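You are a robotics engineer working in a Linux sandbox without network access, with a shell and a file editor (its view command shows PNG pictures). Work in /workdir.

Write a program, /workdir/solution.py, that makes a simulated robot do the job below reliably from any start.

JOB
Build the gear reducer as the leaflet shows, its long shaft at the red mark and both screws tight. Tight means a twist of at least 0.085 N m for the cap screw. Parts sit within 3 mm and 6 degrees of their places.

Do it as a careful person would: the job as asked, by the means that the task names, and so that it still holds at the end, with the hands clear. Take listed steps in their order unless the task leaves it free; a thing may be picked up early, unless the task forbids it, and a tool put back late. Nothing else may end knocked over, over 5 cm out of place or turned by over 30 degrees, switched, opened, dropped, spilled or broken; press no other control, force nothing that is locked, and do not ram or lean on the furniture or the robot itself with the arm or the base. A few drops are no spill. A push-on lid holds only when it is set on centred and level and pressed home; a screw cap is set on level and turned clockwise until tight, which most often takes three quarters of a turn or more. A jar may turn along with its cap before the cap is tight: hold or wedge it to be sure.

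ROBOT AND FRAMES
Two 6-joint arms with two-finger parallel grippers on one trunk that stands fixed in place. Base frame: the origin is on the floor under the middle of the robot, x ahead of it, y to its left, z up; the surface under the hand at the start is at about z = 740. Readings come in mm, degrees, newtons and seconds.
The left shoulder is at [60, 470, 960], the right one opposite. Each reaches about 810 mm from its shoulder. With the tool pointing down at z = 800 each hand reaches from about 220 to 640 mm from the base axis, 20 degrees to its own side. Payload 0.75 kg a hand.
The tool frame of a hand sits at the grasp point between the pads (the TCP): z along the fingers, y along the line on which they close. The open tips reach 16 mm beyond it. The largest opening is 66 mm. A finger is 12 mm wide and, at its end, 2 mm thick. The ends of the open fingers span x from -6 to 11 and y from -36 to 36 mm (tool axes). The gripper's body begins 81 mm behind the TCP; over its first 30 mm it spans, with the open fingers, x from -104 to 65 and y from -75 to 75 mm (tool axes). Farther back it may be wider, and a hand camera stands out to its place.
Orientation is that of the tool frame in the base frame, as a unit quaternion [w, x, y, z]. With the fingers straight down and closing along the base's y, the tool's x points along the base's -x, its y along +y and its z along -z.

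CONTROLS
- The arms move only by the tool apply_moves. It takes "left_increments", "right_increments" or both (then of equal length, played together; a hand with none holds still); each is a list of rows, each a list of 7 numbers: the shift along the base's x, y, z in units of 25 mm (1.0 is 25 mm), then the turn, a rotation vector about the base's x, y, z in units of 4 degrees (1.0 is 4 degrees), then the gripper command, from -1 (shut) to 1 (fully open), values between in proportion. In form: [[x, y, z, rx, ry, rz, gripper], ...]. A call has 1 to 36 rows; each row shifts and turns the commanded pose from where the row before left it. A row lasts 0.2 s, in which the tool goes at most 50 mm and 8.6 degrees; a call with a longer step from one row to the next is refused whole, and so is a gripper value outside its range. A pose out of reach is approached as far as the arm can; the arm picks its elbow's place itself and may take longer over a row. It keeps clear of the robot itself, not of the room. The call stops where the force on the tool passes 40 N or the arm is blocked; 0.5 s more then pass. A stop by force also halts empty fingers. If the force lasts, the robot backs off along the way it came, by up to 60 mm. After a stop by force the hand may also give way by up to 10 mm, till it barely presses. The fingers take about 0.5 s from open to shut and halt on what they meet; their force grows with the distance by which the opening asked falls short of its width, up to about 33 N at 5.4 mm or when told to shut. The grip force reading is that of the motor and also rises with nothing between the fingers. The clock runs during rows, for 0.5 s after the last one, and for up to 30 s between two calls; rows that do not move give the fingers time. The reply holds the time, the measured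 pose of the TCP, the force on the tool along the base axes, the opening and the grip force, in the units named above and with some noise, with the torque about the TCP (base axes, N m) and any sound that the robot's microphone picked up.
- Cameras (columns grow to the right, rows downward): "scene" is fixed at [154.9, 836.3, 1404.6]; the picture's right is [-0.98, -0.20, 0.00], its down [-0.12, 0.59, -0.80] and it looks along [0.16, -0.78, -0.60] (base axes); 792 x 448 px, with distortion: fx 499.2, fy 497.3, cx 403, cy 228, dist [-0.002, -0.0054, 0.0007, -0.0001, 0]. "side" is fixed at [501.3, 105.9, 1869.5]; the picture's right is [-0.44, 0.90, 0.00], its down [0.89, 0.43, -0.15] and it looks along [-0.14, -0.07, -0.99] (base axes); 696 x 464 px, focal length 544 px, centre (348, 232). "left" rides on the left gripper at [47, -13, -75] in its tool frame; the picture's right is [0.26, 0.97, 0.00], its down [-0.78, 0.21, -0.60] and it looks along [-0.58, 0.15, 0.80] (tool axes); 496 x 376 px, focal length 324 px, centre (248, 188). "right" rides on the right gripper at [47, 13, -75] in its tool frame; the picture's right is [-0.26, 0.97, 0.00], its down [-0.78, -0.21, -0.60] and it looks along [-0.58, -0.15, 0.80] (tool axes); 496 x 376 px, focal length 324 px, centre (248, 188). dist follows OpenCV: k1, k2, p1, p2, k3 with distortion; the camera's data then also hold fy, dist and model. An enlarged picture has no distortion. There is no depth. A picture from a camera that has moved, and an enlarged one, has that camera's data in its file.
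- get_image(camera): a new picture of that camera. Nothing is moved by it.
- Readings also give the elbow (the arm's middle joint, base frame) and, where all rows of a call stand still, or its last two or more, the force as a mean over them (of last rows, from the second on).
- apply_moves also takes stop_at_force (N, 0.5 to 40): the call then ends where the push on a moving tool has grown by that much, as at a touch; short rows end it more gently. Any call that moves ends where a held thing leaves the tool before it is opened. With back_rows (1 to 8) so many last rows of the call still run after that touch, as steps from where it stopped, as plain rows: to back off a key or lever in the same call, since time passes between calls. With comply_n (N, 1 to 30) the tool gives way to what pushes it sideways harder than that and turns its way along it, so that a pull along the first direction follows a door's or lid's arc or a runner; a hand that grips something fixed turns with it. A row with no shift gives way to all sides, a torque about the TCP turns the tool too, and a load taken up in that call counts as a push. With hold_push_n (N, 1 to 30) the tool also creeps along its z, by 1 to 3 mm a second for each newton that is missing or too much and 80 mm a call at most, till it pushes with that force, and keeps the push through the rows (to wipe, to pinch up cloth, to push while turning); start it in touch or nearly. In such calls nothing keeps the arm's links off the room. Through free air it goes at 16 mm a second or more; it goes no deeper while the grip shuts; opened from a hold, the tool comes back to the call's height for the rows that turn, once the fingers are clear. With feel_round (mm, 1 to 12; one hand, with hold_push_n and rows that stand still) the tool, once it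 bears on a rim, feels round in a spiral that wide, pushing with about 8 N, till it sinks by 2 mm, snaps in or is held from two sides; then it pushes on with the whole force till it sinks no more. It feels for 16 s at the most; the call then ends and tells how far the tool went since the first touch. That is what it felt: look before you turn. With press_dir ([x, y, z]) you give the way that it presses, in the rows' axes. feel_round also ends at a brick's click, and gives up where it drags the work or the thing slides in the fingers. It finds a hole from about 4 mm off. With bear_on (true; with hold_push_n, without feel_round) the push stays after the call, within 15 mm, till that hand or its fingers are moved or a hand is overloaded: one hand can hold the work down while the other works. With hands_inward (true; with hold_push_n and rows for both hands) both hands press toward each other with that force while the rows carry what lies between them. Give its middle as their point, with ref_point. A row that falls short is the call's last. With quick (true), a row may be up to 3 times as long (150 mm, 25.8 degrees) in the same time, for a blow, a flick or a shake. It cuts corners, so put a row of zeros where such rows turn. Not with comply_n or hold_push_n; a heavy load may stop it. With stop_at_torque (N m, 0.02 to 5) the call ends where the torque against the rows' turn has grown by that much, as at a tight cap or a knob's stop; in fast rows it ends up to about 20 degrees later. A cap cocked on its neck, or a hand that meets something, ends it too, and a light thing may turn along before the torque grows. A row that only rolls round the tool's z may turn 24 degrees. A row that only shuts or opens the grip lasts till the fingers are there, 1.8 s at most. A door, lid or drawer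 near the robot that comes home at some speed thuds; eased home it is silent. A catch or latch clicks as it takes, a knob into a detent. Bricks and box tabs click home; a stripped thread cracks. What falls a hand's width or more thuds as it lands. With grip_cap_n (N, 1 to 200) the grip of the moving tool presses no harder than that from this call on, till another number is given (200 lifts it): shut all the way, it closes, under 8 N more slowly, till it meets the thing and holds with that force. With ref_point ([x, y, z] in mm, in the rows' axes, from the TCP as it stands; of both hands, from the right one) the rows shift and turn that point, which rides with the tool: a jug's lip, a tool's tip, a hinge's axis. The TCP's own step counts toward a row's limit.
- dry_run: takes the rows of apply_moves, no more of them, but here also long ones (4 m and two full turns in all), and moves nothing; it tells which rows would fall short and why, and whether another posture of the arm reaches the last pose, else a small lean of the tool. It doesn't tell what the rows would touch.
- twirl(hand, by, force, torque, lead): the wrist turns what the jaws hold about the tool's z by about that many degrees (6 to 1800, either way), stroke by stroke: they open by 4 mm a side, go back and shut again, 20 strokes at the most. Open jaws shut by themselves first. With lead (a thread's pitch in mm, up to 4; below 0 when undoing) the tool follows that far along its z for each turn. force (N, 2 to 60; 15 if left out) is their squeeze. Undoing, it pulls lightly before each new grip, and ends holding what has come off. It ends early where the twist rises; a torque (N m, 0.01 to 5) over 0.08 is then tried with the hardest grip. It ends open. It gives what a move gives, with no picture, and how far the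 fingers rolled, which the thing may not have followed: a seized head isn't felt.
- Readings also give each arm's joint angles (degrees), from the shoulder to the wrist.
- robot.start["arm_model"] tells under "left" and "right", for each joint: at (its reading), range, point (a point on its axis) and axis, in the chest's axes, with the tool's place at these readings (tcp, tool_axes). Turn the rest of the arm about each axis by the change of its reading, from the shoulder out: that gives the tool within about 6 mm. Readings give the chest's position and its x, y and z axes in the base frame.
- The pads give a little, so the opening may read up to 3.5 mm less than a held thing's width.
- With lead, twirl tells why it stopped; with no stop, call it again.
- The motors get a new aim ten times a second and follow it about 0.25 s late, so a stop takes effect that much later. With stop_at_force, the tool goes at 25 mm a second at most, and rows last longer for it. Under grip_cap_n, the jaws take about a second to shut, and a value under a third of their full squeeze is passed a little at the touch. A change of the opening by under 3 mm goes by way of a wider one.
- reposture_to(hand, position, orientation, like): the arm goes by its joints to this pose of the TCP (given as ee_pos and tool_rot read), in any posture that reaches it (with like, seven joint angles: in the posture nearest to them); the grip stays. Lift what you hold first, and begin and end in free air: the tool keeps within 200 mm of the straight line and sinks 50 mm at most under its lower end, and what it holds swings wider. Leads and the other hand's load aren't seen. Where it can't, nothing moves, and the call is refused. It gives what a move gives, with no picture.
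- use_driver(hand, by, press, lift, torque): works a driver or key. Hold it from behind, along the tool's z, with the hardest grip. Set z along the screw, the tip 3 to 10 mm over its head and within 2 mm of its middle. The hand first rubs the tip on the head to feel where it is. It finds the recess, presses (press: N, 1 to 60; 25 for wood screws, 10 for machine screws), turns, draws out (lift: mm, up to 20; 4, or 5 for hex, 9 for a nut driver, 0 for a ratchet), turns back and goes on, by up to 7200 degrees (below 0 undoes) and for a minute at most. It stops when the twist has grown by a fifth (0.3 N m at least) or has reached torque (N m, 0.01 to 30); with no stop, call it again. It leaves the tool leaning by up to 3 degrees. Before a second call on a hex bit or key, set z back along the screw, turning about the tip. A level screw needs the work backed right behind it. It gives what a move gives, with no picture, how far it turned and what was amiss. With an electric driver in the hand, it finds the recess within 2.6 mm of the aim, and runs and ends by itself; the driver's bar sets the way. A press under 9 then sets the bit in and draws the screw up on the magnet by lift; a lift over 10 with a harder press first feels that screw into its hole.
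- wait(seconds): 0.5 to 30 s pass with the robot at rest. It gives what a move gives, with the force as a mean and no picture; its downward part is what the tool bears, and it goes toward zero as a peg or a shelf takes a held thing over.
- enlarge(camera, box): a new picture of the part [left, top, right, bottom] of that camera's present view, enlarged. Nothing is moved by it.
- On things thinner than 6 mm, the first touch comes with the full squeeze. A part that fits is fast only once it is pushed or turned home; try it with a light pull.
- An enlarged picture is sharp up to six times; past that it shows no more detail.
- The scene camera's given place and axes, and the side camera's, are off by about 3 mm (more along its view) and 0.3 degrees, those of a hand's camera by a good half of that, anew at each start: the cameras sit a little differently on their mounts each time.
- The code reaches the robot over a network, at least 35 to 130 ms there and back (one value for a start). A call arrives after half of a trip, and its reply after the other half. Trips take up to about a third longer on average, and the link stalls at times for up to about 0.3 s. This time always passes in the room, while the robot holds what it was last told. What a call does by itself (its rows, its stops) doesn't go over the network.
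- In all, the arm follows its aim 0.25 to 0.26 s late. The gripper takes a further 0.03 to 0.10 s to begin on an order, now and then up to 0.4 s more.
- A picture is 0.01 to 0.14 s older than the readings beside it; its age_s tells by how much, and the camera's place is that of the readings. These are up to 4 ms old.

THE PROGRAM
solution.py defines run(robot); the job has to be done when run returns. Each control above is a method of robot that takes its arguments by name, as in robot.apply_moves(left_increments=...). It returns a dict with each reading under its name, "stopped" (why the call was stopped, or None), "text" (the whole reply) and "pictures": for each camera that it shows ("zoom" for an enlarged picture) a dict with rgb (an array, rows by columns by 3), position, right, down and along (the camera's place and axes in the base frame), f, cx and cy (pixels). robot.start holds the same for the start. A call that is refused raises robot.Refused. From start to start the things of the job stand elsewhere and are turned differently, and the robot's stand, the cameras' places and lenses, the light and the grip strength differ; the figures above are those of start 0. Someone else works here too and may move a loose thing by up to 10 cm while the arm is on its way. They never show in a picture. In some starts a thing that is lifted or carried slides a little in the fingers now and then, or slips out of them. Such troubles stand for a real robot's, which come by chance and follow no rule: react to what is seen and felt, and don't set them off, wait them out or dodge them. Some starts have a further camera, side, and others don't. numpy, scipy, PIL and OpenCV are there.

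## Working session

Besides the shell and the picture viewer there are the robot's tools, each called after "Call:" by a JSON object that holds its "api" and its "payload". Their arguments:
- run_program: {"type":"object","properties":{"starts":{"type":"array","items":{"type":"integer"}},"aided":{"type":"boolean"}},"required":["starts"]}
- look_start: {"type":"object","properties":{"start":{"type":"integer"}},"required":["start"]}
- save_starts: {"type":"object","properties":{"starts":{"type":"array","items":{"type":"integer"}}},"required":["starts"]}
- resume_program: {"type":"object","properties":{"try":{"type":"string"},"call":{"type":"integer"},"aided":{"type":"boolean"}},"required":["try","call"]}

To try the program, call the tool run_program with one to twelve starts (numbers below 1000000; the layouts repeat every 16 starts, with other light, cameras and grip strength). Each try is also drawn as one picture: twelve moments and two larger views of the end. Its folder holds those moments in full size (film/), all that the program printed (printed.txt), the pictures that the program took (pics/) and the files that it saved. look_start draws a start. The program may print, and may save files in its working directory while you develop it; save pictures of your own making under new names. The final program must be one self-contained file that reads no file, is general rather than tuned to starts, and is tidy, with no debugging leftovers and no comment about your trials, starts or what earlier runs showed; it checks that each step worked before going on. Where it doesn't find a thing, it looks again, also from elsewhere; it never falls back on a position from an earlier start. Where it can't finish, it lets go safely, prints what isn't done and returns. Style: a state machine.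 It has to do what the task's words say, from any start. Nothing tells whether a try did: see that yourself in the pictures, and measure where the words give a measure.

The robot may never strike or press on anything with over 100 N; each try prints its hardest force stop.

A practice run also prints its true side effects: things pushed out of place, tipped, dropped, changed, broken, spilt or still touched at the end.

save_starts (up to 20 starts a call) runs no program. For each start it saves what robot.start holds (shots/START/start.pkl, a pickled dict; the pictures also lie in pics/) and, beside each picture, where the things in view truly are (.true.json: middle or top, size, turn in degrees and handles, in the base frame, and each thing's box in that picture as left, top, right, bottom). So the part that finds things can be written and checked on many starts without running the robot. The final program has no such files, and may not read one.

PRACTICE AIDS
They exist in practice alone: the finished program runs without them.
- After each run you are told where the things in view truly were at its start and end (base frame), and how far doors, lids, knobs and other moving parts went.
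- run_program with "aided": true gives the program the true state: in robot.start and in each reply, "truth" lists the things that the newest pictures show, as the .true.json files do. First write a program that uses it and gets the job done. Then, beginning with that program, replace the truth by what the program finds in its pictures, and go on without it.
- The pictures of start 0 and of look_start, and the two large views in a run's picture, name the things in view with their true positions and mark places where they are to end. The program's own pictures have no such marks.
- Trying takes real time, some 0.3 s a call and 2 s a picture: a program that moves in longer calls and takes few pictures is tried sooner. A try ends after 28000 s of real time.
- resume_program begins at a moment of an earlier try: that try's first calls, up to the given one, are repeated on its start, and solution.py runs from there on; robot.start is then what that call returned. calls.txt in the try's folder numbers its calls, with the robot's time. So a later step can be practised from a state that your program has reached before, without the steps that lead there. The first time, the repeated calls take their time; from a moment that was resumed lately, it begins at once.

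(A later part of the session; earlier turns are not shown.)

```bash
cd /workdir; for s in 160 161 163 164 165 166 168 170 171 172 174 175; do echo "== $s"; grep -n -A1 '!!!!\|DROP' runs/023_start$s/log.txt | grep -v '^--$' | sed 's/-- recover//' | paste - - | cut -c1-150 | sed 's/!!!! //;s/Setback//' | head -32; done
```

```text
== 160
383:("the large gear doesn't sit in its place")	384- r large gear t 722.5 call 459
== 161
68:Lost("the green housing isn't where it was")	69- l green housing t 191.5 call 114
154:"the bearing can't be seated with this grip"	155--- set_down l bearing t 365.6 call 211
186:("the bearing doesn't sit in its place")	187- l bearing t 424.2 call 252
194:Lost("the bearing wasn't caught")	195- r bearing t 448.5 call 264
205:'the bearing has moved'	206--- plan r bearing t 459.9 call 271
212:Lost("the bearing wasn't caught")	213- r bearing t 472.6 call 278
224:'the bearing has moved'	225--- plan r bearing t 483.9 call 286
231:Lost("the bearing wasn't caught")	232- l bearing t 503.1 call 294
== 163
93:('the left hand met something on its way')	94- l green housing t 232.3 call 126
112:('the left hand met something on its way')	113- l green housing t 272.5 call 147
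116:"the green housing can't be seated with this grip"	117--- set_down l green housing t 274.6 call 148
158:Jam('the green housing hangs 14 mm above its place')	159- r green housing t 378.3 call 205
189:Jam('the green housing hangs 11 mm above its place')	190- r green housing t 441.6 call 241
220:Jam('the green housing hangs 11 mm above its place')	221- r green housing t 508.9 call 278
356:Jam('the bearing hangs 7 mm above its place')	357- l bearing t 850.1 call 467
414:'the long shaft has moved'	415--- plan l long shaft t 990.3 call 546
441:'the short shaft has moved'	442--- plan l short shaft t 1035.0 call 572
447:'the short shaft has moved'	448--- plan l short shaft t 1044.7 call 576
452:'the short shaft has moved'	453--- plan l short shaft t 1049.4 call 578
458:Lost("the short shaft isn't where it was")	459- l short shaft t 1058.7 call 582
582:('not found: short shaft')	583- l short shaft t 1255.8 call 756
698:('not found: short shaft')	699- l short shaft t 1456.3 call 923
812:('not found: short shaft')	813- l short shaft t 1669.5 call 1090
== 164
453:("the bridge bar doesn't sit in its place")	454- l bridge bar t 1120.5 call 616
521:Jam('the screw hangs 29 mm above its place')	522- l screw t 1315.3 call 719
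557:Jam('the screw hangs 18 mm above its place')	558- l screw t 1424.5 call 777
760:("the screw's head wasn't caught")	761- r screw t 2061.0 call 1154
814:("the screw's head wasn't caught")	815- r screw t 2218.7 call 1255
== 165
127:('the left hand met something on its way')	128- l blue housing t 293.1 call 166
153:('the left hand met something on its way')	154- l blue housing t 351.6 call 201
160:"the blue housing can't be seated with this grip"	161--- set_down l blue housing t 357.6 call 205
198:('the left hand met something on its way')	199- l blue housing t 441.0 call 258
205:"the blue housing can't be seated with this grip"	206--- set_down l blue housing t 447.0 call 262
236:('the left hand met something on its way')	237- l blue housing t 527.5 call 304
239:"the blue housing can't be seated with this grip"	240--- set_down l blue housing t 530.3 call 305
275:('the left hand met something on its way')	276- l blue housing t 616.4 call 358
== 166
217:("the bearing doesn't sit in its place")	218- r bearing t 547.1 call 306
242:("the bearing doesn't sit in its place")	243- r bearing t 586.4 call 334
267:("the bearing doesn't sit in its place")	268- r bearing t 619.9 call 360
276:Lost('the bearing slipped from the fingers')	277- r bearing t 635.0 call 368
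288:Lost("the bearing wasn't caught")	289- r bearing t 653.3 call 380
341:Jam('the bearing hangs 13 mm above its place')	342- l bearing t 871.0 call 508
345:"the bearing can't be seated with this grip"	346--- set_down l bearing t 876.4 call 510
378:('the right hand met something on its way')	379- r bearing t 963.2 call 565
== 168
196:'the long shaft has moved'	197--- plan l long shaft t 427.0 call 249
201:'the long shaft has moved'	202--- plan l long shaft t 429.9 call 251
350:("the large gear doesn't sit in its place")	351- l large gear t 739.2 call 433
373:("the large gear doesn't sit in its place")	374- l large gear t 769.8 call 454
391:("the large gear doesn't sit in its place")	392- l large gear t 800.8 call 472
414:("the large gear doesn't sit in its place")	415- l large gear t 835.0 call 495
437:("the large gear doesn't sit in its place")	438- l large gear t 871.1 call 520
558:Lost("the screw isn't where it was")	559- r screw t 1159.7 call 678
606:'the screw has moved'	607--- plan l screw t 1260.6 call 734
608:Lost("the screw can't be reached")	609- l screw t 1260.6 call 734
614:Lost("the screw can't be reached")	615- l screw t 1268.0 call 735
620:Lost("the screw can't be reached")	621- l screw t 1273.5 call 736
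626:Lost("the screw can't be reached")	627- l screw t 1278.8 call 737
632:Lost("the screw can't be reached")	633- l screw t 1284.5 call 738
638:Lost("the screw can't be reached")	639- l screw t 1290.1 call 739
== 170
47:DROP blue [255.8 249.2 793.7]	48:Lost('the blue housing slipped from the fingers')
49- l blue housing t 143.3 call 86	84:DROP bearing [329.8 266.4 792.8]
85:Lost('the bearing slipped from the fingers')	86- l bearing t 200.3 call 123
120:DROP long [478.1 349.2 799. ]	121:Lost('the long shaft slipped from the fingers')
122- l long shaft t 258.1 call 161	239:('not found: long shaft')
240- l long shaft t 456.5 call 327	349:('not found: long shaft')
350- l long shaft t 664.0 call 488	452:('not found: long shaft')
453- l long shaft t 873.2 call 643	557:('not found: long shaft')
558- l long shaft t 1073.8 call 800	654:('not found: long shaft')
655- l long shaft t 1283.2 call 949	758:('not found: long shaft')
759- l long shaft t 1487.0 call 1106	768:DROP small [407.6 -104. 791.6]
769:Lost('the small gear slipped from the fingers')	770- r small gear t 1509.6 call 1117
== 171
68:('the left hand met something on its way')	69- l blue housing t 210.3 call 112
151:DROP bridge [271.3 -150.3 802.1]	152:Lost('the bridge bar slipped from the fingers')
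153- r bridge bar t 420.3 call 225	195:DROP screw [559.6 -393.5 801.6]
196:Lost('the screw slipped from the fingers')	197- r screw t 495.8 call 275
355:Lost("the screw can't be reached")	356- r screw t 753.3 call 486
361:Lost("the screw can't be reached")	362- r screw t 759.6 call 487
367:Lost("the screw can't be reached")	368- r screw t 764.6 call 488
373:Lost("the screw can't be reached")	374- r screw t 771.2 call 489
379:Lost("the screw can't be reached")	380- r screw t 776.5 call 490
385:Lost("the screw can't be reached")	386- r screw t 781.3 call 491
391:Lost("the screw can't be reached")	392- r screw t 786.3 call 492
401:DROP hand [467. -601.2 792.7]	402:Lost('the hand wheel slipped from the fingers')
403- r hand wheel t 812.7 call 505	
== 172
46:DROP green [587.1 281.6 790.5]	47:Lost('the green housing slipped from the fingers')
48- l green housing t 155.5 call 90	83:('the left hand met something on its way')
84- l green housing t 231.9 call 134	140:DROP short [474.8 189.5 797.9]
141:Lost('the short shaft slipped from the fingers')	142- l short shaft t 360.6 call 209
270:('not found: short shaft')	271- l short shaft t 572.6 call 388
383:('not found: short shaft')	384- l short shaft t 776.3 call 553
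495:('not found: short shaft')	496- l short shaft t 975.0 call 716
610:('not found: short shaft')	611- l short shaft t 1170.9 call 882
725:('not found: short shaft')	726- l short shaft t 1375.7 call 1048
840:('not found: short shaft')	841- l short shaft t 1579.4 call 1214
850:DROP large [299.6 -258.3 794. ]	851:Lost('the large gear slipped from the fingers')
852- r large gear t 1606.9 call 1226	885:("the large gear doesn't sit in its place")
886- r large gear t 1665.9 call 1262	901:("the large gear doesn't sit in its place")
902- r large gear t 1688.8 call 1276	917:("the large gear doesn't sit in its place")
918- r large gear t 1715.4 call 1293	933:("the large gear doesn't sit in its place")
934- r large gear t 1738.3 call 1308	967:("the large gear doesn't sit in its place")
968- r large gear t 1797.9 call 1346	998:("the large gear doesn't sit in its place")
999- r large gear t 1853.7 call 1381	1015:('the left hand met something on its way')
1016- l blue housing t 1890.1 call 1401	1024:('the left hand met something on its way')
1025- l blue housing t 1902.8 call 1410	1033:('the left hand met something on its way')
1034- l blue housing t 1917.2 call 1419	1036:"the blue housing can't be seated with this grip"
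1037--- set_down l blue housing t 1920.2 call 1420	1056:('the left hand met something on its way')
1057- l blue housing t 1963.8 call 1448	1063:"the blue housing can't be seated with this grip"
1064--- set_down l blue housing t 1973.8 call 1452	1084:('the left hand met something on its way')
1085- l blue housing t 2020.9 call 1482	1110:('the left hand met something on its way')
1111- l bearing t 2090.1 call 1524	1120:('the left hand met something on its way')
1121- l bearing t 2127.0 call 1539	1129:('the left hand met something on its way')
1130- l bearing t 2139.7 call 1549	1132:"the bearing can't be seated with this grip"
1133--- set_down l bearing t 2143.0 call 1550	1154:('the left hand met something on its way')
1155- l bearing t 2210.4 call 1586	1176:("the bearing doesn't sit in its place")
1177- l bearing t 2274.7 call 1620	1183:Lost("the bearing isn't where it was")
1184- l bearing t 2284.8 call 1625	1193:DROP stepped [476.7 309.5 795.2]
== 174
60:('the left hand met something on its way')	61- l blue housing t 213.9 call 118
64:"the blue housing can't be seated with this grip"	65--- set_down l blue housing t 216.7 call 119
122:('the left hand met something on its way')	123- l green housing t 343.4 call 194
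137:('the left hand met something on its way')	138- l green housing t 372.9 call 212
141:"the green housing can't be seated with this grip"	142--- set_down l green housing t 375.4 call 213
209:Lost('the bearing slipped from the fingers')	210- l bearing t 518.2 call 298
281:("the bearing doesn't sit in its place")	282- l bearing t 688.3 call 397
284:Lost("the bearing can't be reached")	285- l bearing t 691.5 call 398
290:Lost("the bearing can't be reached")	291- l bearing t 694.5 call 399
296:Lost("the bearing can't be reached")	297- l bearing t 697.9 call 400
302:Lost("the bearing can't be reached")	303- l bearing t 700.5 call 401
308:Lost("the bearing can't be reached")	309- l bearing t 702.5 call 402
314:Lost("the bearing can't be reached")	315- l bearing t 704.3 call 403
== 175
244:("the bearing doesn't sit in its place")	245- r bearing t 663.7 call 377
274:'the long shaft has moved'	275--- plan l long shaft t 717.5 call 411
280:'the long shaft has moved'	281--- plan l long shaft t 724.4 call 415
286:'the long shaft has moved'	287--- plan l long shaft t 733.2 call 419
536:"the screw can't be seated with this grip"	537--- set_down r screw t 1274.3 call 727
575:Jam('the screw hangs 30 mm above its place')	576- l screw t 1399.6 call 800
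639:Jam('the screw hangs 19 mm above its place')	640- r screw t 1607.4 call 909
685:("the screw doesn't sit in its place")	686- r screw t 1737.1 call 980
738:("the screw doesn't sit in its place")	739- r screw t 1880.0 call 1060
```

```bash
cd /workdir; ls -l --time-style=full-iso runs/023_start16[014]/log.txt runs/023_start175/film.png solution.py; sed -n '44,160p' runs/023_start165/log.txt | grep -v '^-- \(approach\|grasp\|present\|line_up\|insert\|release\|check\|plan\|lift\)' | cut -c1-190
```

```text
-rw-r--r-- 1 agent agent   37994 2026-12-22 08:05:12.663571235 +0000 runs/023_start160/log.txt
-rw-r--r-- 1 agent agent   13070 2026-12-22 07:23:26.195484851 +0000 runs/023_start161/log.txt
-rw-r--r-- 1 agent agent   52922 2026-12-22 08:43:23.359650182 +0000 runs/023_start164/log.txt
-rw-r--r-- 1 agent agent 1248939 1970-01-01 00:00:00.000000000 +0000 runs/023_start175/film.png
-rw-r--r-- 1 agent agent  117932 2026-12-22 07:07:12.368415674 +0000 solution.py
  grasp [0. 0. 0.2 -0. 0.6 -0.3] 35.6
  held 0.8 74 [-0.2 -0.2 -0.3 -0.2 0.6 0.2] 35.6 [p78]
  base 0.99 161 [-0. 0. 0. 0.2 0.1 -0.4] [p79]
  held 0.84 78 [-0.7 -0. 0.6 0.1 -0.2 -0.2] 35.6 [p81]
  base 1.0 57 [0. -0. -0. -0. 0.1 0.4] [p82]
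   corner [1. 1.] [0.3 0.2 0.1 -0. 1.5 -0.1] [-3.2 2.3 0.8]
   corner [1. 1.] [-0.1 0.3 -0.2 -3.7 -3.6 -0.4] [6.1 -6.1 -2. ]
   corner [1. 1.] [-0.3 0.1 0.4 1.6 0.1 5.8] [-5.5 4.4 4. ]
  held 0.81 79 [-0.4 -0.3 0.2 -0. 0. 0.1] 35.6 [p87]
   cornered [-0.6 -0.3 0.7 4.4 5.3 3.4]
   corner [-1. -1.] [-0.1 0.1 0.2 -0.5 -0.2 -0.4] [1.1 -0.8 1.3]
   corner [-1. -1.] [0.4 0.2 0.5 4. 4.1 -0.6] [-5.7 6.7 1.2]
   corner [-1. -1.] [0.1 -0.2 0.1 4.8 3.4 2.5] [4.3 -2.8 2.7]
  held 0.88 79 [-0.1 -0.1 0.1 0. 0. 0.1] 35.6 [p94]
   cornered [0.1 -0.3 0.2 1. -0.4 0. ]
  held 0.86 74 [-0.3 -0.4 0.2 0. 0. -0. ] 35.6 [p96]
  inserted [-0.3 -0.4 0.2 0.2 0.4 -0.3]
  seated 0.99 85 | 0.89 95 [-0.2 -0.1 -0.1 0.1 -0. -0.3] | 0.89 96 [-0.2 -0.1 -0.1 0.1 -0. -0.3] [p100] [([514.0, 93.0, 765.0], -165.0, 0)]
===== leg green housing left 5.54 pitch 20.0 330.0 [457.9 484.7 739.7] False
  inspect green housing 0.95 88 [-0. 0. -0.1 0.4 0.9 0.8] 70.12 [p102] [([457.0, 483.0, 750.0], -110.0, 0)]
  grasp [-0.3 0.3 0.2 0.4 -0.2 0.8] 39.8
  held 0.96 88 [-0.5 -0.3 0.3 1.6 -0.9 1.2] 39.8 [p109]
  base 0.78 158 [0.1 -0.1 -0. -0.8 0.2 -0.1] [p110]
  held 1.0 92 [0. 0. 0. -0. 0. -0.] 39.8 [p112]
  base 0.86 68 [0. -0. 0.1 0. -0.1 0.6] [p113]
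   corner [-1. 1.] [-0.7 0.1 0.1 0.1 -2.3 2.9] [-3.4 3.2 1.6]
   corner [-1. 1.] [-0.6 -0.2 0. 3.2 -3.2 2.4] [9.7 -8.2 -3.9]
   corner [-1. 1.] [-0.7 -0.4 -0.1 1.7 -2.2 6.3] [-5.9 5.7 5.5]
  held 0.98 92 [-0.4 0.7 2.6 0.4 -0.2 -0. ] 39.7 [p119]
   cornered [-1.1 -0. 2.6 -2.4 0.9 3.8]
   corner [1. 1.] [-1.3 -0.5 0. 1.2 -5.3 7.5] [1.1 -1.5 1.5]
   corner [1. 1.] [-0.3 0.1 -0.5 -4.5 -3.9 -0.9] [7.4 -7.9 0.5]
   corner [1. 1.] [-0.5 0.2 -0.3 -4.4 -3.8 4.1] [-4.8 4.1 0.5]
  held 0.86 80 [-0.2 -0.4 0.2 0.1 -0.1 -0.1] 39.7 [p126]
   cornered [-0.6 -0.5 -0. -0.2 0.1 1.5]
  held 0.93 87 [0. 0.1 -0.1 -0.1 0. 0.1] 39.7 [p128]
  inserted [0.1 0.2 0. 0.5 -0.7 1.2]
  seated 0.84 80 | 0.89 80 [-0.1 -0.3 -0.2 0.7 -0.6 -0.1] | 0.9 84 [-0.1 -0.3 -0.2 0.7 -0.6 -0.1] [p132] [([530.0, 35.0, 764.0], -165.0, 0)]
===== leg blue housing left 7.57 pitch 35.0 110.0 [358.7 309.2 739.7] False
  inspect blue housing 0.98 80 [-0.1 -0.1 0.2 -0.8 -0.9 0.7] -71.78 [p134] [([357.0, 308.0, 751.0], 108.0, 0)]
  grasp [-0.1 0.1 -0.1 0.4 -1.1 -0.2] 35.5
  held 0.91 86 [-0.1 0.1 -0.3 -0. -0.4 0.3] 35.5 [p142]
  base 0.64 122 [0. 0. -0.2 0.7 0.2 -0.3] [p143]
  held 0.93 88 [-0.1 -0. 0.1 0.1 -0. -0. ] 35.5 [p145]
  base 0.78 51 [0. -0.1 -0. -0.3 -0.1 0.1] [p146]
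   corner [1. 1.] [0.1 -0.2 0.2 0.5 -0.1 -0.6] [-1.3 1.5 1.2]
   corner [1. 1.] [-0.4 0.1 0.4 -4.9 -3.1 -0.4] [-4.4 6.2 1.4]
   corner [1. 1.] [0.2 0.1 0.7 -6.1 -2.8 5.9] [1.1 2.1 3.8]
  held 0.94 89 [-0.7 -0.2 -0.6 0. -0.1 0. ] 35.5 [p152]
   cornered [0.5 0.2 0.1 2.2 -0.4 3.4]
   corner [1. -1.] [0.4 0.4 0. -1.6 1.7 3.4] [-4.2 4.9 0.9]
   corner [1. -1.] [0.8 0.3 0.4 -3.1 3. 4.6] [10.5 -10.3 -4.6]
   corner [1. -1.] [1. 0.5 -0. 0.3 4.8 9.9] [-5.9 4.8 6.3]
  held 0.9 83 [5.7 1.9 -1.5 -0.2 0.6 -0.1] 35.5 [p158]
   cornered [-5.9 -4. -1.5 -2.9 -3.5 7.4]
   corner [-1. -1.] [0.2 -0. -0. 0.2 0.1 -0.1] [-0.3 0.2 0.3]
   corner [-1. -1.] [0.1 -0.4 -0.3 6. 3.7 0.7] [9.8 -8.6 -3.5]
   corner [-1. -1.] [0.3 0. 0.3 -1.3 0.1 6.2] [-4.6 3.8 3.8]
  held 0.88 80 [-0.1 0. -0. 0. -0. -0. ] 35.4 [p164]
   cornered [-0.2 -0.1 0.3 4.1 5.2 3.6]
!!!! Setback('the left hand met something on its way')
-- recover l blue housing t 293.1 call 166
  held 0.97 89 [-0. 0. -0.1 -0. 0.1 -0. ] 35.4 [p170]
  base 0.86 97 [0. -0. 0.1 0.4 -0.2 -0. ] [p171]
  held 0.93 87 [-0. -0. 0. 0. -0. -0.] 35.4 [p173]
  base 0.88 50 [-0.1 -0.2 -0.2 -0.1 0.3 -0.1] [p174]
   corner [1. -1.] [-0.1 0.1 -0.1 -0.5 -0.3 1.7] [-4.5 5. 1.4]
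   corner [1. -1.] [0.7 0.3 0.6 -3.1 2.7 3. ] [10.4 -11.4 -4.2]
   corner [1. -1.] [1.1 0.4 0. -0.9 3.5 9.2] [-3.6 3.3 4.4]
  held 0.9 83 [3.8 2. -0.5 -0.4 0.6 -0.2] 35.4 [p182]
   cornered [-4.2 -3.6 -0.5 -2. -1.5 6.6]
   corner [-1. -1.] [0.1 -0.2 -0.1 0.4 -1.1 -0.4] [-0.4 0.3 2.1]
   corner [-1. -1.] [0.3 -0.3 -0.3 5.9 3.9 0.2] [2. -3.8 -3.6]
   corner [-1. -1.] [0.9 0.4 -0.1 -1.9 0.2 5.8] [4.5 -4.1 5.7]
  held 0.84 76 [-1.1 -0.1 0.1 0. -0.1 0. ] 35.4 [p188]
   cornered [0.2 -0.2 0. 4.7 5.4 3.3]
      TEXT 189 left hand out of reach, approached as far as the arm can: row 6 (row 6: joint 2 at its end (1 is at the shoulder); short by 3.0 mm and 1.0 degrees)
   corner [1. 1.] [0.1 -0.1 -0.4 2.6 -4.7 0.5] [2.9 -2.2 0.4]
   corner [1. 1.] [-0. 0.3 0.4 -4.4 -11.4 -1.8] [2.6 -0.1 2. ]
   corner [1. 1.] [0.5 0.8 0. -4.9 -2.7 3.7] [0.6 0.2 3.3]
  held 0.94 87 [-4.6 -1.8 -0.6 0.2 -0.4 0.2] 35.4 [p197]
   cornered [3.7 2. -0.5 0.2 0.2 1.4]
      TEXT 201 left hand out of reach, approached as far as the arm can: row 1 (row 1: joint 2 at its end (1 is at the shoulder); short by 3.0 mm and 0.0 degrees)
!!!! Setback('the left hand met something on its way')
-- recover l blue housing t 351.6 call 201
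  held 0.86 79 [2.9 1.2 -0. -0.1 0.4 -0.1] 35.4 [p205]
  base 0.69 163 [-0. 0. 0.1 0.2 -0.2 -0.2] [p206]
-- set_aside l blue housing t 357.6 call 205
!!!! "the blue housing can't be seated with this grip"
```

```bash
cd /workdir; python3 - <<'E'
import glob,re
for run in ('021','022','023'):
    print('RUN',run)
    for f in sorted(glob.glob(f'runs/{run}_*/log.txt')):
        out='';cur=None
        for l in open(f):
            if l.startswith('===== leg'):
                cur='housing' in l
                if cur: out+=' |'+l.split()[4][0]+l.split()[7][:-2]+':'
            elif cur:
                if l.startswith('   dip'): out+='d'
                elif l.startswith('   cornered'):
                    v=[float(x) for x in re.findall(r'-?[\d.]+',l)];out+='C' if v[5]<2.2 else 'c'
                elif l.startswith('!!!!'): out+='!'
                elif l.startswith('  seated'): out+='S'
                elif l.startswith('  stood'): out+='_'
        print(f[14:17],out[:200])
E
grep -h "corner" runs/023_start1{60,61,63,64,66,68}/log.txt | paste - - - - | sed 's/corner//g;s/\[[-0-9. ]*\]\t *\[/[/' | cut -c1-200 | head -40
```

```text
RUN 021
RUN 022
144  |l0:dddddddddddS |l0:dddS |l15:dddddddddddd!ddddddddddddS
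145  |l40:dddddddddddd!_ |l45:dddddddddddd!dddddddddddd!_ |l45:dS |l0:_ |l30:dS |l20:dS
146  |l0:! |l0:dS |l-15:dS |l20:ddddddS
147  |l25:dS |l30:dS |l0:! |l0:_ |r20:dS
148  |l5:dddddddS |l25:dddddddddddd!dddddddddddd!ddddS |l35:dddddddddddd!dddddddddddd!_ |l30:dS
149  |l5:dddddddddddd!dddddddddddS |l20:dddS |l35:dddddddddddd!dddddddddddd!_ |l35:dddddddddddd!_ |l-30:dddddddddddd!dddddddddddd!_
151  |r0:dddddddddddS |l5:_ |r10:ddddddddS |r20:ddddddddddddS
153  |r0:ddddddS |l0:_ |r5:dddS |r20:dS
154  |l0:ddS
155  |l0:_ |r15:dS
156  |l30:dddddddddddd!_ |l30:ddddddddddddS
157  |l0:dddS
RUN 023
160  |l0:CS |l0:cCS |l15:CS
161  |l45:CS |l0:! |l0:_ |l30:CS |l-30:cCSS
163  |l30:CS |l30:ccc!cc!!_ |r30:cccC!cccc!cccc!cCS |l10:_ |r10:cccCS
164  |l5:cCS |l25:cCS |l35:CS
165  |l5:cCS |l20:cCS |l35:ccc!ccC!!_ |l40:ccc!!_ |l35:cc!!_ |l40:ccc!_
166  |r20:cCS |l-5:_ |r10:cCS |l-10:_ |r5:ccCS
168  |l5:CS |l20:CS |l25:ccCS
170  |l0:! |l-10:CS
171  |l25:c!CS
172  |l20:! |l20:cCc!cCS |l5:!!!!_ |l-15:!!_ |l-15:!_
174  |l35:c!!_ |l40:CS |l25:cc!c!!_ |l30:CS |l25:cCSS
175  |l5:_ |r30:cCS |l35:CS |l5:_ |r30:cCS
    [1. 1.] [-0.1 0.1 0.2 -0.4 -0.2 0.2] [1. 1.] [-0.1 0.2 -0.6 -5.6 -5.7 -0.9] [-4.8 1.8 2.2]	    [1. 1.] [-0.2 0.2 0.1 -3.4 -5.3 1.6] [-0.5 -2.6 7. ]	   ed [0.4 -0.5 0.2 0.7 -0.8 -0.2]
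    [-1. 1.] [0.1 -0.3 -0.2 1.2 0. 1. ] [-1. 1.] [-0.5 -0.4 0.1 4. -3.9 1.2] [7.9 -9.6 -3.4]	    [-1. 1.] [-0.2 -0.5 0.3 1.3 -2.4 6.7] [-4.8 6.4 6.9]	   ed [-0.1 -0.8 -0.1 -2.5 1.7 4.4]
    [1. 1.] [-0. 0. 0. -0.4 -0.3 0.8] [1. 1.] [-0.2 0.1 -0.5 -3.7 -4.6 0.3] [-5.5 2.9 0.3]	    [1. 1.] [-0.4 -0.1 -0.2 -3. -4.1 3.2] [-1.7 1.1 5.9]	   ed [-0.5 0. -0.2 1. -0.2 0.8]
    [1. 1.] [0. 0.1 0.1 -0.1 0.8 0.3] [1. 1.] [-0.2 0.1 0.5 -4.2 -2.9 -0.8] [-2.9 6. 1. ]	    [1. 1.] [0. 0.5 0.4 -4.8 -2.4 2.3] [4.8 -5.2 0.5]	   ed [0. -0.3 -0.1 0.5 -1.5 -0.1]
    [1. 1.] [-0.1 -0. 0.1 0.1 -0.8 -0.2] [1. 1.] [-0.1 0.1 0.5 -5.5 -4.9 -0.5] [-4. 6.2 2.5]	    [1. 1.] [0.4 0.6 0.4 -5.6 -2.5 3.3] [-3.9 4.6 2.5]	   ed [-0.4 -0.7 1.6 1.7 -1.6 0.8]
    [-1. -1.] [-0.1 -0.1 0.2 0.8 -0.1 0.4] [-1. -1.] [0.3 -0.1 0.5 4.7 5.6 0.4] [3.3 0. -2. ]	    [-1. -1.] [0. -0.5 0.3 4.9 3.5 3.4] [-4.7 6.6 4.1]	   ed [0.2 -0.5 0.5 0.8 -0.4 1. ]
    [1. -1.] [0.1 0.3 -0.2 -1. 0.2 1.9] [1. -1.] [0.8 1. -0.1 -3. 5.6 4.4] [12. -10.6 -4.4]	    [1. -1.] [0.5 0.5 -0.2 -2.5 1.1 8.8] [-6.4 6.4 5.6]	   ed [0.1 -5.1 -1.5 -0.2 3.1 6.4]
    [1. 1.] [0. 0.1 -0.2 0.2 0.7 -0.3] [1. 1.] [-0.1 0.2 0.4 -4.4 -3.4 2.3] [-6. 7.3 0.6]	    [1. 1.] [-0.3 0.2 -0.2 -4.3 -3.3 3. ] [6.1 -3.3 -2.6]	   ed [0.2 0.1 -0.1 0.2 -0.8 0.5]
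    [-1. -1.] [0. 0.2 -0.1 -0.8 -0.1 0.2] [-1. -1.] [0.1 -0.3 0.4 4.2 4.5 0.3] [7.1 -6.5 -3.5]	    [-1. -1.] [0.2 -0.8 0.2 4.1 3.5 3.2] [-2.2 3.4 2.4]	   ed [0.1 -0.7 0.1 -0.2 -0.4 0.8]
    [-1. -1.] [-0. -0.3 0.3 0.5 1.5 0.4] [-1. -1.] [0.1 -0.5 0.5 3.9 4.3 1. ] [7.2 -5.6 -3. ]	    [-1. -1.] [-0.1 -0.7 0.2 1.6 -1.1 7.4] [-4.8 5.4 4.1]	   ed [-0.3 -0.6 0.1 -3.6 -4.4 4.9]
    [-1. 1.] [0. -0.3 0.1 0.9 -0.6 1.5] [-1. 1.] [-0.3 -0.6 0.1 2.8 -3.7 3.6] [9.7 -9.9 -3.6]	    [-1. 1.] [-0.7 -0.9 0.2 4.3 -3.2 9.6] [-3.4 3. 4.2]	   ed [-3.5 -2.1 -0.1 1. -0.3 7.1]
    [1. 1.] [-0.1 -0.3 -0.1 0.4 0.4 0.4] [1. 1.] [-0.1 0.3 -0.4 -3.5 -6.5 0.2] [-10.5 8.1 3. ]	    [1. 1.] [-0.8 0.5 0.3 -3. -6.4 5.8] [0.3 -1.2 4.3]	   ed [-2.5 -0.1 0.4 0.3 -2.6 3.5]
    [-1. 1.] [-0.4 -0.5 -0. 1.6 -2.2 1.4] [-1. 1.] [-0.7 -0.9 -0.2 2.7 -4.2 3.5] [8.8 -10.6 -3.1]	    [-1. 1.] [-0.7 -0.6 0.1 2.6 -4. 6.5] [-4.6 4. 2.5]	   ed [-4.5 -2.2 0.1 -0.8 -0.8 4. ]
    [-1. -1.] [-0.8 -0.8 -0.1 2.7 -2. 5.2] [-1. -1.] [-0.3 -0.6 0.1 3.9 1.1 4.7] [7.1 -8. 0.8]	    [-1. -1.] [-0.7 -0.7 -0. 1.8 -2.1 7.6] [-5.3 5.3 3.4]	   ed [-0.8 -0.5 -0.3 -3.7 -5.3 5.2]
    [1. -1.] [0. 0. 0.3 -1. -0.3 -0.3] [1. -1.] [0.1 0.3 0.7 -4.6 3.1 0.2] [5.9 6. -3.5]	    [1. -1.] [0.7 -0.2 0.1 1.5 2.3 6.5] [-5.1 -6.9 3.2]	   ed [0.6 -0.3 0.1 4.9 -3. 4. ]
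    [-1. -1.] [0.3 0.1 0.1 -1.3 -1. 0.3] [-1. -1.] [0.7 -0.4 0.2 3.1 2.8 3.3] [7.7 8.8 -4.2]	    [-1. -1.] [0.8 -0.8 0.4 1.3 2.3 8.3] [-4.1 -5.6 5.7]	   ed [1.9 -3.1 0.5 -2.4 -0.5 5.8]
    [-1. 1.] [-0. -0. 0.5 -0.3 1.3 0.5] [-1. 1.] [-0.6 -0. 0.2 6. -4.2 -0.7] [-7.9 -11. 3.4]	    [-1. 1.] [-0.3 -0.3 0.3 6.8 -3.8 5.3] [2.4 1.7 2.5]	   ed [0. -1. 0.6 2.8 -0.5 2.9]
    [1. 1.] [0.3 -0.3 -0. 1.5 0.9 2.1] [1. 1.] [0. -0.1 0.1 -4.6 -3.7 1.7] [-8.8 -10.1 3.1]	    [1. 1.] [0. -0.4 0. -2. -2.1 3.8] [3. 1.7 1.9]	   ed [-1.7 3.6 0.7 0.4 0.5 2. ]
    [-1. -1.] [0.5 -0.3 0.3 1.1 1.7 3.2] [-1. -1.] [0.5 -0.2 0. 2.3 0.9 3.1] [4.6 5.6 -1.5]	    [-1. -1.] [1. -0.5 0. 2. 2.8 8.9] [-4.3 -5.8 5.4]	   ed [0.8 -0.6 0. -2.3 -0.7 6.4]
    [1. -1.] [0.1 0. -0.1 0.8 2.2 3. ] [1. -1.] [0.3 -0.1 0.8 -6.8 7.8 1.5] [4.8 7. -1.5]	    [1. -1.] [1.1 0.1 0.1 -5.9 7.3 9. ] [-9.9 -6.9 6.8]	   ed [1.1 -0.2 0.1 -1.1 3.7 6.5]
    [-1. 1.] [0.4 -0.4 -0.1 2.2 1.1 6.5] [-1. 1.] [0.5 -0.3 -0.7 8. -2.4 6.2] [-1.6 -4.8 4.6]	    [-1. 1.] [1. -0.6 -0.3 5.4 2.4 9.4] [5.2 5. 2.7]	   ed [0.8 -0.8 -0.3 2.9 5.9 6.9]
    [1. 1.] [0.7 -0.3 0.2 1.2 3.4 6.6] [1. 1.] [0. -0. 0.3 -5.9 2.3 6.3] [-15.5 -13.6 10.2]	    [1. 1.] [0.6 -0.6 -0.1 5.2 1.8 9.4] [5.9 6.4 0.8]	   ed [0.1 0.4 0. 9.9 3.3 7.1]
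    [-1. -1.] [0.6 -0.3 -0. 1.3 2.8 3.2] [-1. -1.] [0.5 -0.3 -0.2 3.4 2. 1.9] [9.6 9.7 -5.7]	    [-1. -1.] [0.5 -0.5 0.2 2.4 2.1 8. ] [-3.7 -3.6 3.4]	   ed [0.8 -1.5 0.2 -1.7 -1.4 5.4]
    [-1. 1.] [0.1 -0.2 -0.1 0.6 -0. 1.3] [-1. 1.] [-0.4 -0.2 -0.3 6.8 -5.6 -0.2] [-5.6 -9.3 2.8]	    [-1. 1.] [-0.4 -0.6 -0.1 7.6 -5. 6.3] [-2.6 -1.8 4.5]	   ed [-0.2 -1.1 0. 3.3 -1.8 3.8]
    [1. -1.] [0.1 -0.4 -0.2 1.2 -0.6 0.4] [1. -1.] [0.1 -0.1 0.8 -4.3 3.8 -0.1] [2.4 4.8 -2.6]	    [1. -1.] [0.4 -0.5 0.2 2.5 1.6 7.3] [-4.9 -5.9 4.6]	   ed [0.3 -0.5 0.3 5.7 -3.9 4.8]
    [1. 1.] [-0. -0.2 0.2 0.7 1. 0.2] [1. 1.] [-1.8 0.5 -0.1 -3.7 -5.1 0.3] [-22.1 -20.5 11.7]	    [1. 1.] [-0.5 0.2 -0.4 0.6 -1.8 3.2] [-2.6 -2.7 5. ]	   ed [-2.2 3.4 0.1 0.6 -1. 2.7]
    [-1. -1.] [-0.2 -0.1 -0.1 -0. -1.2 0.7] [-1. -1.] [0.6 -0.1 -0.2 3.6 2.3 2.5] [7.9 8.5 -3. ]	    [-1. -1.] [0.8 -0.8 0. 2.6 2.8 9.2] [-2.9 -3.2 4.3]	   ed [2.4 -4.6 0. -0.6 -0.2 6.4]
    [-1. 1.] [0. 0.1 0.1 -1.2 0.2 -0.9] [-1. 1.] [-0.5 -0.1 -0. 4.6 -4.2 -1.1] [-6.4 -9.3 2.2]	    [-1. 1.] [-0.1 -0.5 -0.1 6. -3.5 2.8] [3.7 3.3 0.8]	   ed [-1.1 1.9 0.2 1.5 -0.3 0.5]
    [-1. 1.] [0.1 -0. 0.3 -1. 0.1 0.2] [-1. 1.] [-0.3 -0.2 -0.2 4.9 -4.2 0.1] [-6.2 -7.6 2.6]	    [-1. 1.] [0.1 -0.5 -0.8 5.1 -3.8 6.1] [0.3 -1.4 4.7]	   ed [-0.4 -0.8 -0.1 1.1 -0.3 3.8]
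    [1. -1.] [0.1 -0. 0. 0.8 1.6 0.8] [1. -1.] [0.4 0.1 0.6 -4.9 5.5 -0. ] [7.1 6.2 -1.1]	    [1. -1.] [0.7 0.1 -0.2 -3.9 6.2 6.5] [-6.8 -4. 4.8]	   ed [0.6 -0. -0.1 0.6 2. 4. ]
    [-1. -1.] [0.7 -0.2 -0.3 -0.4 1.1 2.5] [-1. -1.] [0.9 -0.4 -0.2 3.2 3.6 1.6] [10.1 9.8 -3.7]	    [-1. -1.] [1.2 -0.4 0.1 -0.2 4.1 7.1] [-4.1 -3.8 4.7]	   ed [0.3 -0.2 0.4 -4.1 1. 4.6]
    [1. 1.] [0.1 -0.1 -0.5 0. 1.1 -0.1] [1. 1.] [-0.1 0.3 -0.5 -4.2 -4.5 -2. ] [-10. -8.1 3.2]	    [1. 1.] [-0.1 0.3 -1. -3.6 -3.6 2.5] [-1.2 -0.8 5.3]	   ed [-0.3 0.2 0.3 0.2 -0.1 0.2]
    [1. 1.] [-0.5 -0.3 0.1 0.7 -1.5 0.5] [1. 1.] [-0.4 0.1 -0.5 -5.9 -4.5 -0.4] [9.1 -8.6 -3.3]	    [1. 1.] [-0.5 -0. 0.1 0.8 -2.5 5.6] [-5.8 4.2 3.8]	   ed [-0.5 -0.4 0.2 4. 3.1 3.2]
    [-1. -1.] [-0.3 0. 0.1 0.9 -0.5 1.6] [-1. -1.] [0.2 0.1 0.1 5.1 2.9 1.7] [-5.9 6.3 0.3]	    [-1. -1.] [0.2 -0.5 0.3 4.9 2.6 2.3] [7.9 -4.8 -1.9]	   ed [0.5 -1. 0.5 1.6 -0.9 -0.4]
    [1. 1.] [-0.3 -0. -0. -0.1 -1.2 0.1] [1. 1.] [-0.4 0.1 -0.5 -5.4 -3.9 0.3] [7.4 -7.2 -3.7]	    [1. 1.] [-0.4 -0.1 0.1 2.2 -0.6 6.4] [-2.2 2.8 4.1]	   ed [-0.3 -0.2 0.1 4.6 5.4 3.9]
    [-1. -1.] [-0.2 -0.1 -0.2 -0.7 0. -0.6] [-1. -1.] [0.5 -0.1 0.4 4.4 4.1 -0.1] [-4.2 5.4 0.6]	    [-1. -1.] [0.2 -0.3 0.2 4.4 3.1 2.3] [5.9 -3.1 -1.5]	   ed [0.2 -0.1 0.4 0.6 -0.7 -0.2]
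    [-1. -1.] [-0.4 0.2 0.3 -1.1 0.4 -0.6] [-1. -1.] [-0.2 -0. 0.5 5.1 3.5 -0.7] [-3.7 4. 2. ]	    [-1. -1.] [-0.3 -0.3 0.5 5.4 2.6 2.6] [6.7 -5.1 -0.1]	   ed [-0.3 -0.3 -0.3 1.8 -0.8 0.1]
    [-1. -1.] [0.4 -0.4 -0.3 1.1 1.2 2.6] [-1. -1.] [0.4 -0.5 0.2 3.6 3.5 2.5] [9.8 9.2 -4.2]	    [-1. -1.] [0.9 -0.6 -0.4 2.3 3.5 8. ] [-4.6 -3.8 4.5]	   ed [1.9 -1.4 -2. -1.2 0. 5.3]
    [-1. 1.] [-0.4 0.3 -0. -1.2 -1.4 -0.2] [-1. 1.] [-0.2 0. 0. 4.3 -3.1 -0.5] [-0.6 -3.7 1.6]	    [-1. 1.] [0. -0.1 -0.2 4.5 -2.8 2.6] [1.1 0.3 -2.9]	   ed [0. 0.2 0.3 0.2 1.1 0.3]
    [-1. -1.] [0.2 -0.4 0.1 0.8 0.2 0.6] [-1. -1.] [0.6 -0.7 -0.2 2.8 3.3 3.4] [7.1 7.1 -3.5]	    [-1. -1.] [1. -0.7 0.1 1.8 4.2 7.6] [-3.5 -2.5 4. ]	   ed [0.8 -2.4 0.8 -0.9 0.7 4.5]
```

```bash
cd /workdir; cat > dev/lg.sh <<'E'
#!/bin/bash
# lg.sh start from,to  -> compact log
f=$(ls -d /workdir/runs/*_start$1 | tail -1)/log.txt
sed -n "${2:-1,\$}p" $f | grep -v 'calib\|^-- \(approach\|grasp\|present\|line_up\|insert\|release\|check\|plan\|lift\|recover\|stroke\)' | sed 's/stopped in row [0-9]* ([a-z]* hand): //; s/; the commanded pose is now the measured one//; s/-0\. /0 /g; s/-0\.]/0]/g; s/\([0-9]\)\.\([] ,]\)/\1\2/g; s/\([0-9]\)\.0\([], )]\)/\1\2/g; s/^ *//; s/out of reach, approached as far as the arm can/REACH/; s/ \[p\([0-9]*\)\]/ p\1/' | cut -c1-${3:-170}
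E
dev/lg.sh 161 140,204; echo; dev/lg.sh 166 198,243
```

```text
seated 0.5 109 | 0.77 80 [-0.2 0.2 0.2 -0.2 -0.2 -0.7] | 0.63 79 [-0.1 0.3 0.3 -0.5 0 -1.2] p199 [([565, 89, 765], 180, 0)]
===== leg bearing left 11.11 pitch 40 60 [554 505 739.6] False
inspect bearing 0.67 72 [0.1 -0.1 0 -0.3 -1.6 2.2] 0 p201 [([549, 500, 746], -101, 0)]
grasp [-0.2 0 -0.2 0.4 1 0.3] 25.3
held 0.7 72 [-0.7 0.5 0 -0.2 -0.2 2.1] 25.3 p210
base 0.64 103 [-0.1 -0.1 -1.1 -1.9 -1 -1.8] p211
part blue housing 0.77 62 [-59.4 0.9 38.1] 90.2 was [-60.4 -0.5] 90.41 p212
-- set_aside l bearing t 365.6 call 211
!!!! "the bearing can't be seated with this grip"
-- set_down l bearing t 365.6 call 211
held 0.77 79 [-0.1 -0.6 0 -0.1 -0.4 0.1] 25.3 p214
held 0.75 77 [-0.1 0.1 0 0 0 0 ] 25.3 p217
stood [0.2 -0.3 0.3 -0.3 0.7 1.6]
inspect bearing 0.65 70 [0 -0.1 0 0.6 -1.6 1.1] -149.66 p223 [([445, 297, 746], 110, 0)]
===== leg bearing left 11.46 pitch 40 60 [449.3 300.6 739.6] False
inspect bearing 0.66 71 [0 -0.1 0 -0.1 0 1.4] -149.66 p225 [([445, 297, 746], 110, 0)]
grasp [0.1 0.2 0.1 -0.2 0.6 -0.4] 25.0
held 0.7 70 [-0.8 0.6 0 1 1.9 1.3] 25 p232
base 0.62 122 [-0.1 -0.6 0.5 -0.8 -1.1 0.1] p233
part blue housing 0.8 68 [-58.3 1.8 38.4] 90.13 was [-59.4 0.9] 90.2 p234
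held 0.73 73 [0 0 0 0 0.1 0 ] 25 p236
base 0.56 75 [0.5 -0.2 0 -0.1 0.8 1.7] p237
dip 0 8.85 [0 0] [-0.3 0.1 -0.1 -0.8 -1.3 10 ] [-0.3 -0.3 0.1 1.2 -0.1 6.6] [-5.6 6.5 0.4]
more [-0.3 -0.2 -0.1 0.6 -0.6 5.7] [-6.3 7 2.7]
down [-0.2 -0.3 -0.1 1.5 -1 5.9] [-7 6.8 6.2]
held 0.7 72 [-1 0.4 0 0 0.1 0 ] 25.3 p245
held 0.71 73 [-0.5 0.2 0 0 -0.1 0 ] 25.3 p246
inserted [0.6 1.1 -0.1 1.2 -0.8 5.9]
seated 0.56 54 | 0.67 72 [0.5 -0.6 0 -1.8 -3.4 1.1] | 0.7 76 [0.2 -0.6 0 -1.9 -3.8 1.4] p250 [([564, -31, 774], 158, 0)]
seated 0.41 66 | 0.71 77 [0.9 -1.1 0 -1.5 -3.2 0.3] | 0.76 82 [1 -1.4 0 -1.8 -3.6 0.7] p252 [([564, -31, 774], 158, 0)]
part blue housing 0.64 70 [-58.4 2.6 37.5] 90.17 was [-58.3 1.8] 90.13 p253
!!!! Setback("the bearing doesn't sit in its place")
===== leg bearing right 12.57 pitch 35 130 [570.8 -28.4 768 ] False
inspect bearing 0.68 73 [-0.8 1.1 0 0.6 -0.2 0.2] -100.05 p257 [([564, -31, 774], 158, 0)]
grasp [0.1 0.1 0.2 0 1.1 -0.2] 35.1
!!!! Lost("the bearing wasn't caught")
-- take_stock r bearing t 451.1 call 265
identify small gear 0.42 0.42 0.28 0.28 [597.7 -92.9 744.7] 3.5 2.85 p269
identify bearing 0.65 0.65 0.9 0.9 [570.9 -29.4 769.1] 0 1.52 p270
stock []
===== leg bearing right 12.88 pitch 35 10 [567.3 -33.9 776.5] False
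inspect bearing 0.7 76 [0.1 -0.1 0 4.2 5 -8.1] 0 p272 [([565, -31, 774], 157, 0)]

grasp [0 0.4 -0.3 0.5 0.9 -0.2] 25.0
held 0.78 80 [0 0.4 0 0 1.5 0.9] 25 p289
base 0.52 132 [0.2 -0.7 0.1 -3.1 0.5 -3.1] p290
part green housing 0.96 91 [3.2 -1.3 36.7] 89.95 was [3.2 -0.3] 89.92 p291
held 0.78 80 [0 0.1 0 0 0 0.1] 25 p293
base 0.57 105 [-0.2 -0.1 0 0.1 -1.3 2.8] p294
dip 0 5.75 [0 0] [0 0 0 0 0.1 7.7] [0.1 -0.3 -0.1 1 -0.2 2.3] [0.4 0.6 0.6]
held 0.75 77 [0.2 0.1 0 0 0 0 ] 25 p300
inserted [0.3 -0.3 -0.1 1 -0.2 2.3]
seated 0.52 110 | 0.84 91 [0.5 0.6 0 1 -4 0.6] | 0.83 90 [0.5 0.9 0 0.9 -4.1 0.7] p304 [([470, -55, 774], 32, 0)]
seated 0.32 119 | 0.95 103 [0.8 -0.1 0 1.5 -3.3 1.4] | 0.97 105 [0.4 0.4 0 0.9 -4.2 2.7] p306 [([470, -55, 774], 32, 0)]
part green housing 0.69 87 [2.8 0.6 34.1] 89.97 was [3.2 -1.3] 89.95 p307
!!!! Setback("the bearing doesn't sit in its place")
===== leg bearing right 4.33 pitch 10 90 [472.4 -55.9 769.3] False
inspect bearing 0.9 97 [-0.9 0.1 0 0.7 0.2 -1 ] -42.13 p310 [([470, -55, 774], 32, 0)]
grasp [0 -0.3 -0.2 0.4 -0.1 -0.2] 25.0
held 0.78 80 [-0.2 0.3 0 0 0.2 -1.3] 25 p317
base 0.6 152 [0.6 -0.7 0.1 0.5 1 -3.2] p318
part green housing 0.96 87 [2.9 -1 36.9] 89.93 was [2.8 0.6] 89.97 p319
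held 0.77 79 [0 -0.1 0 0 0 0 ] 25 p321
base 0.7 129 [0 0.1 -0.2 0.2 0.2 2.4] p322
dip 0 5.75 [0 0] [-0.2 0.2 0.2 -0.5 0.1 7.5] [0.2 -0.1 0.4 -0.1 -0.3 1.2] [-3.1 -1.9 0.9]
held 0.74 75 [0.3 0.2 0 0 0 0 ] 25 p328
inserted [0.5 -0.2 0.4 -0.1 -0.2 1.2]
seated 0.52 115 | 0.84 91 [0.5 0.4 0 1 -3.9 0.9] | 0.85 92 [0.3 0.7 0 0.9 -4 1 ] p332 [([470, -55, 774], 32, 0)]
seated 0.36 136 | 0.94 101 [0.8 -0.2 0 1.2 -3.3 1.7] | 0.97 105 [0.3 0.3 0 0.5 -4.3 3.1] p334 [([470, -55, 774], 32, 0)]
part green housing 0.71 89 [2.5 0.4 34.2] 90.02 was [2.9 -1 ] 89.93 p335
!!!! Setback("the bearing doesn't sit in its place")
```

```bash
cd /workdir; for s in 166 161 174; do echo == $s; grep 'errors' runs/023_start$s/log.txt | cut -c1-250; grep 'calib ' runs/023_start$s/log.txt | awk '{printf "%s/%s/%s ",$2,$3,$4}'; echo; dev/lg.sh $s | grep '^base\|^seated\|^=====\|^part' | sed 's/ | [0-9.]* [0-9]* \[[^]]*\] p/ p/; s/ was.*//' | head -$((s==166?24:20)) | cut -c1-110; done
```

```text
== 166
  errors [-1. -0.2 -0.3 1.8 -1.9 1.1 0.2 -0.2 -0.1 -1.9 0.7 1.5 0.2 0.3 -0. -1.3 1.7 -0. ] [-1.1 -0.6 -0.1 3. -0.1 -1.2 0. 0.1 0. -0.5 0.4 1.4 0. 0.6 -0. 1.3 -1.7 0.6] 739.38 [473.9 -55. 739.4] -92.05
0.98/257/0.1 0.99/269/0.29 0.98/270/0.32 1.0/273/0.3 0.99/255/0.32 0.95/211/0.38 1.0/246/0.36 0.99/245/0.35 0.98/260/0.33 1.0/270/0.33 0.99/260/0.34 0.98/264/0.34 
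===== leg blue housing right 3.68 pitch 20 60 [331.8 -112.5 739.4] False
base 1 72 [0 -0.1 -0.1 0.2 -0.7 -0.1] p95
base 1 43 [0.1 0 -0.1 -0.1 -0.3 0.1] p98
seated 0.95 76 | 0.91 83 [0 0 -0.4 0.2 0.1 0.3] p117 [([472, 6, 765], 178, 0)]
===== leg green housing left 6.65 pitch -5 300 [285 488 739.4] [300 0]
===== leg green housing right 1.42 pitch 10 50 [301.5 -2.7 739.4] False
base 0.85 186 [0 0 0.2 0 0.7 0.1] p149
base 0.89 65 [-0.1 0.1 0 0.3 -0.6 0.2] p152
seated 0.61 80 | 0.83 83 [0 -0.4 0.1 -0.1 -3.2 -0.1] p172 [([469, -55, 764], -2, 0)]
===== leg blue housing left 6.2 pitch -10 260 [231.7 320.9 739.4] [325 25]
===== leg blue housing right 1.19 pitch 5 60 [325.3 23.3 739.4] False
base 0.61 138 [0 -0.3 -0.4 -4 1.6 -1.8] p204
base 0.73 67 [-0.1 0 0.3 0.9 -1.3 1.2] p207
seated 0.66 107 | 0.91 110 [0 -0.1 -0.2 0.5 -2.4 -0.2] p230 [([468, -114, 765], -2, 0)]
===== leg bearing left 3.46 pitch 15 350 [589.4 346 739.4] False
base 0.81 167 [0 0 0.1 3.8 0.8 0.3] p241
part blue housing 0.82 80 [-60.2 0.1 37.4] 89.89
base 0.73 125 [0 0 -0.1 0.1 0 0.3] p245
seated 0.63 152 | 0.62 67 [0 -0.5 0 -0.9 0.2 0.3] p259 [([472, 5, 774], -158, 0)]
===== leg bearing left 4.39 pitch 5 330 [521.3 254.2 739.4] [325 0]
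===== leg bearing right 0.87 pitch 10 90 [324.9 -0.7 739.4] False
base 0.52 132 [0.2 -0.7 0.1 -3.1 0.5 -3.1] p290
part green housing 0.96 91 [3.2 -1.3 36.7] 89.95
base 0.57 105 [-0.2 -0.1 0 0.1 -1.3 2.8] p294
== 161
  errors [0.3 -0.1 -0.1 -0.3 -0.8 2.6 0.1 0.2 -0.1 0. 0. 0.8 0.1 -0. 0. 1.1 0.3 0.5] [1.3 -0.2 -0.8 -2.6 -2.4 1. 0. 0.1 -0.1 0.6 1.6 0.3 -0.3 0.6 0. -1.1 -0.3 -0.1] 739.64 [571.8 31.9 739.6] 89.97
1.0/251/0.11 0.98/249/0.14 0.99/263/0.14 1.0/250/0.17 0.95/258/0.21 0.98/241/0.25 1.0/254/0.23 0.98/255/0.26 0.98/241/0.28 1.0/249/0.31 0.98/241/0.33 0.99/262/0.35 
===== leg blue housing left 10.48 pitch 45 130 [484.2 229.7 739.6] False
base 1 94 [0 0 0 0.4 0.7 0 ] p96
base 1 29 [-0.1 0 0 -0.1 0 0.9] p99
seated 0.86 50 | 0.95 73 [-0.1 0.1 -0.6 -0.5 0.4 -0.2] p111 [([565, -31, 765], 179, 0)]
===== leg green housing left 8.57 pitch 0 300 [351.3 444.1 739.6] [450 175]
===== leg green housing left 8.43 pitch 0 290 [354.6 348.1 739.6] [450 175]
===== leg green housing left 5.63 pitch 30 320 [450.2 174.1 739.6] False
base 0.65 96 [0 0.1 -0.1 -0.8 -0.6 -0.5] p150
base 0.66 45 [0.3 0.3 0.2 0 -1.1 -0.1] p153
seated 0.62 73 | 0.72 59 [-0.6 -0.8 -0.9 -0.4 1.6 1.1] p164 [([565, 29, 764], 0, 0)]
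===== leg blue housing left 8.38 pitch -30 10 [447.2 370.5 739.6] False
base 0.73 89 [0 0.2 0.4 1.2 -0.6 0.3] p174
base 0.59 51 [0.4 0.4 0.3 0.2 0.1 0.5] p177
seated 0.57 64 | 0.31 41 [-1.1 -0.2 0.2 0.3 0.4 0.8] p197 [([565, 89, 765], 180, 0)]
seated 0.5 109 | 0.77 80 [-0.2 0.2 0.2 -0.2 -0.2 -0.7] p199 [([565, 89, 765], 180, 0)]
===== leg bearing left 11.11 pitch 40 60 [554 505 739.6] False
base 0.64 103 [-0.1 -0.1 -1.1 -1.9 -1 -1.8] p211
part blue housing 0.77 62 [-59.4 0.9 38.1] 90.2
===== leg bearing left 11.46 pitch 40 60 [449.3 300.6 739.6] False
base 0.62 122 [-0.1 -0.6 0.5 -0.8 -1.1 0.1] p233
== 174
  errors [0.1 -0.4 0.2 -0.4 2.1 2. 0.1 -0.1 -0.1 0.4 3.1 1. 0.1 0.3 0. -0.3 1.8 -0.3] [-0.7 -0.7 0.6 2.7 1.8 0.8 -0.2 0.1 0.1 1.5 -2.4 2.5 -0.1 0.5 -0. 0.3 -1.8 1.7] 738.65 [519.8 4. 738.6] 88.07
0.99/250/0.1 1.0/219/0.13 0.98/259/0.28 0.99/231/0.33 0.98/250/0.37 0.97/262/0.43 1.0/268/0.41 1.0/255/0.42 0.97/232/0.43 0.97/256/0.5 0.99/263/0.61 0.98/260/0.62 
===== leg blue housing left 8.11 pitch 35 130 [539.4 428.5 738.6] False
base 0.98 92 [0 0 0 0.3 -0.5 0 ] p103
base 1 24 [-0.1 0 0 -0.2 0.4 0.4] p106
===== leg blue housing left 9.76 pitch 40 120 [527.8 400.1 738.6] False
base 1 73 [-0.1 0 0.1 0.4 -0.2 -0.5] p147
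base 0.93 26 [-0.1 -0.1 0 -0.4 0.6 0.5] p150
seated 0.86 57 | 0.87 67 [-0.2 0.2 1.1 -0.2 0.3 -0.4] p164 [([525, -57, 765], 178, 0)]
===== leg green housing left 4.89 pitch 25 320 [321.2 188.4 738.6] False
base 0.72 107 [-0.3 0 -0.2 0.3 -0.1 -0.4] p175
base 0.68 43 [0.3 0.2 0.3 -0.3 -0.9 0.2] p178
base 0.67 157 [0.1 -0.1 0.4 -0.6 -0.9 -0.3] p199
base 0.54 32 [0.4 0 0.3 0.2 0.3 1.4] p202
===== leg green housing left 5.96 pitch 30 300 [526.9 398.8 738.6] False
base 0.77 118 [-0.3 0.1 -0.6 0 0.7 0.3] p238
base 0.76 47 [-0.2 0 0.3 0.1 -0.3 0.1] p241
seated 0.62 92 | 0.88 66 [0 0 -0.5 0.3 1.6 0.4] p252 [([528, 2, 764], -2, 0)]
===== leg blue housing left 6.55 pitch 25 20 [356.6 290.5 738.6] False
base 0.62 143 [-0.1 0.2 -0.4 1 0.3 -0.2] p264
base 0.74 29 [0.5 -0.1 0 -1.7 1.6 1.8] p267
seated 0.89 42 | 0.93 76 [-0.3 -0.7 -0.6 1.3 1.2 -1.7] p288 [([530, 62, 765], 178, 0)]
```

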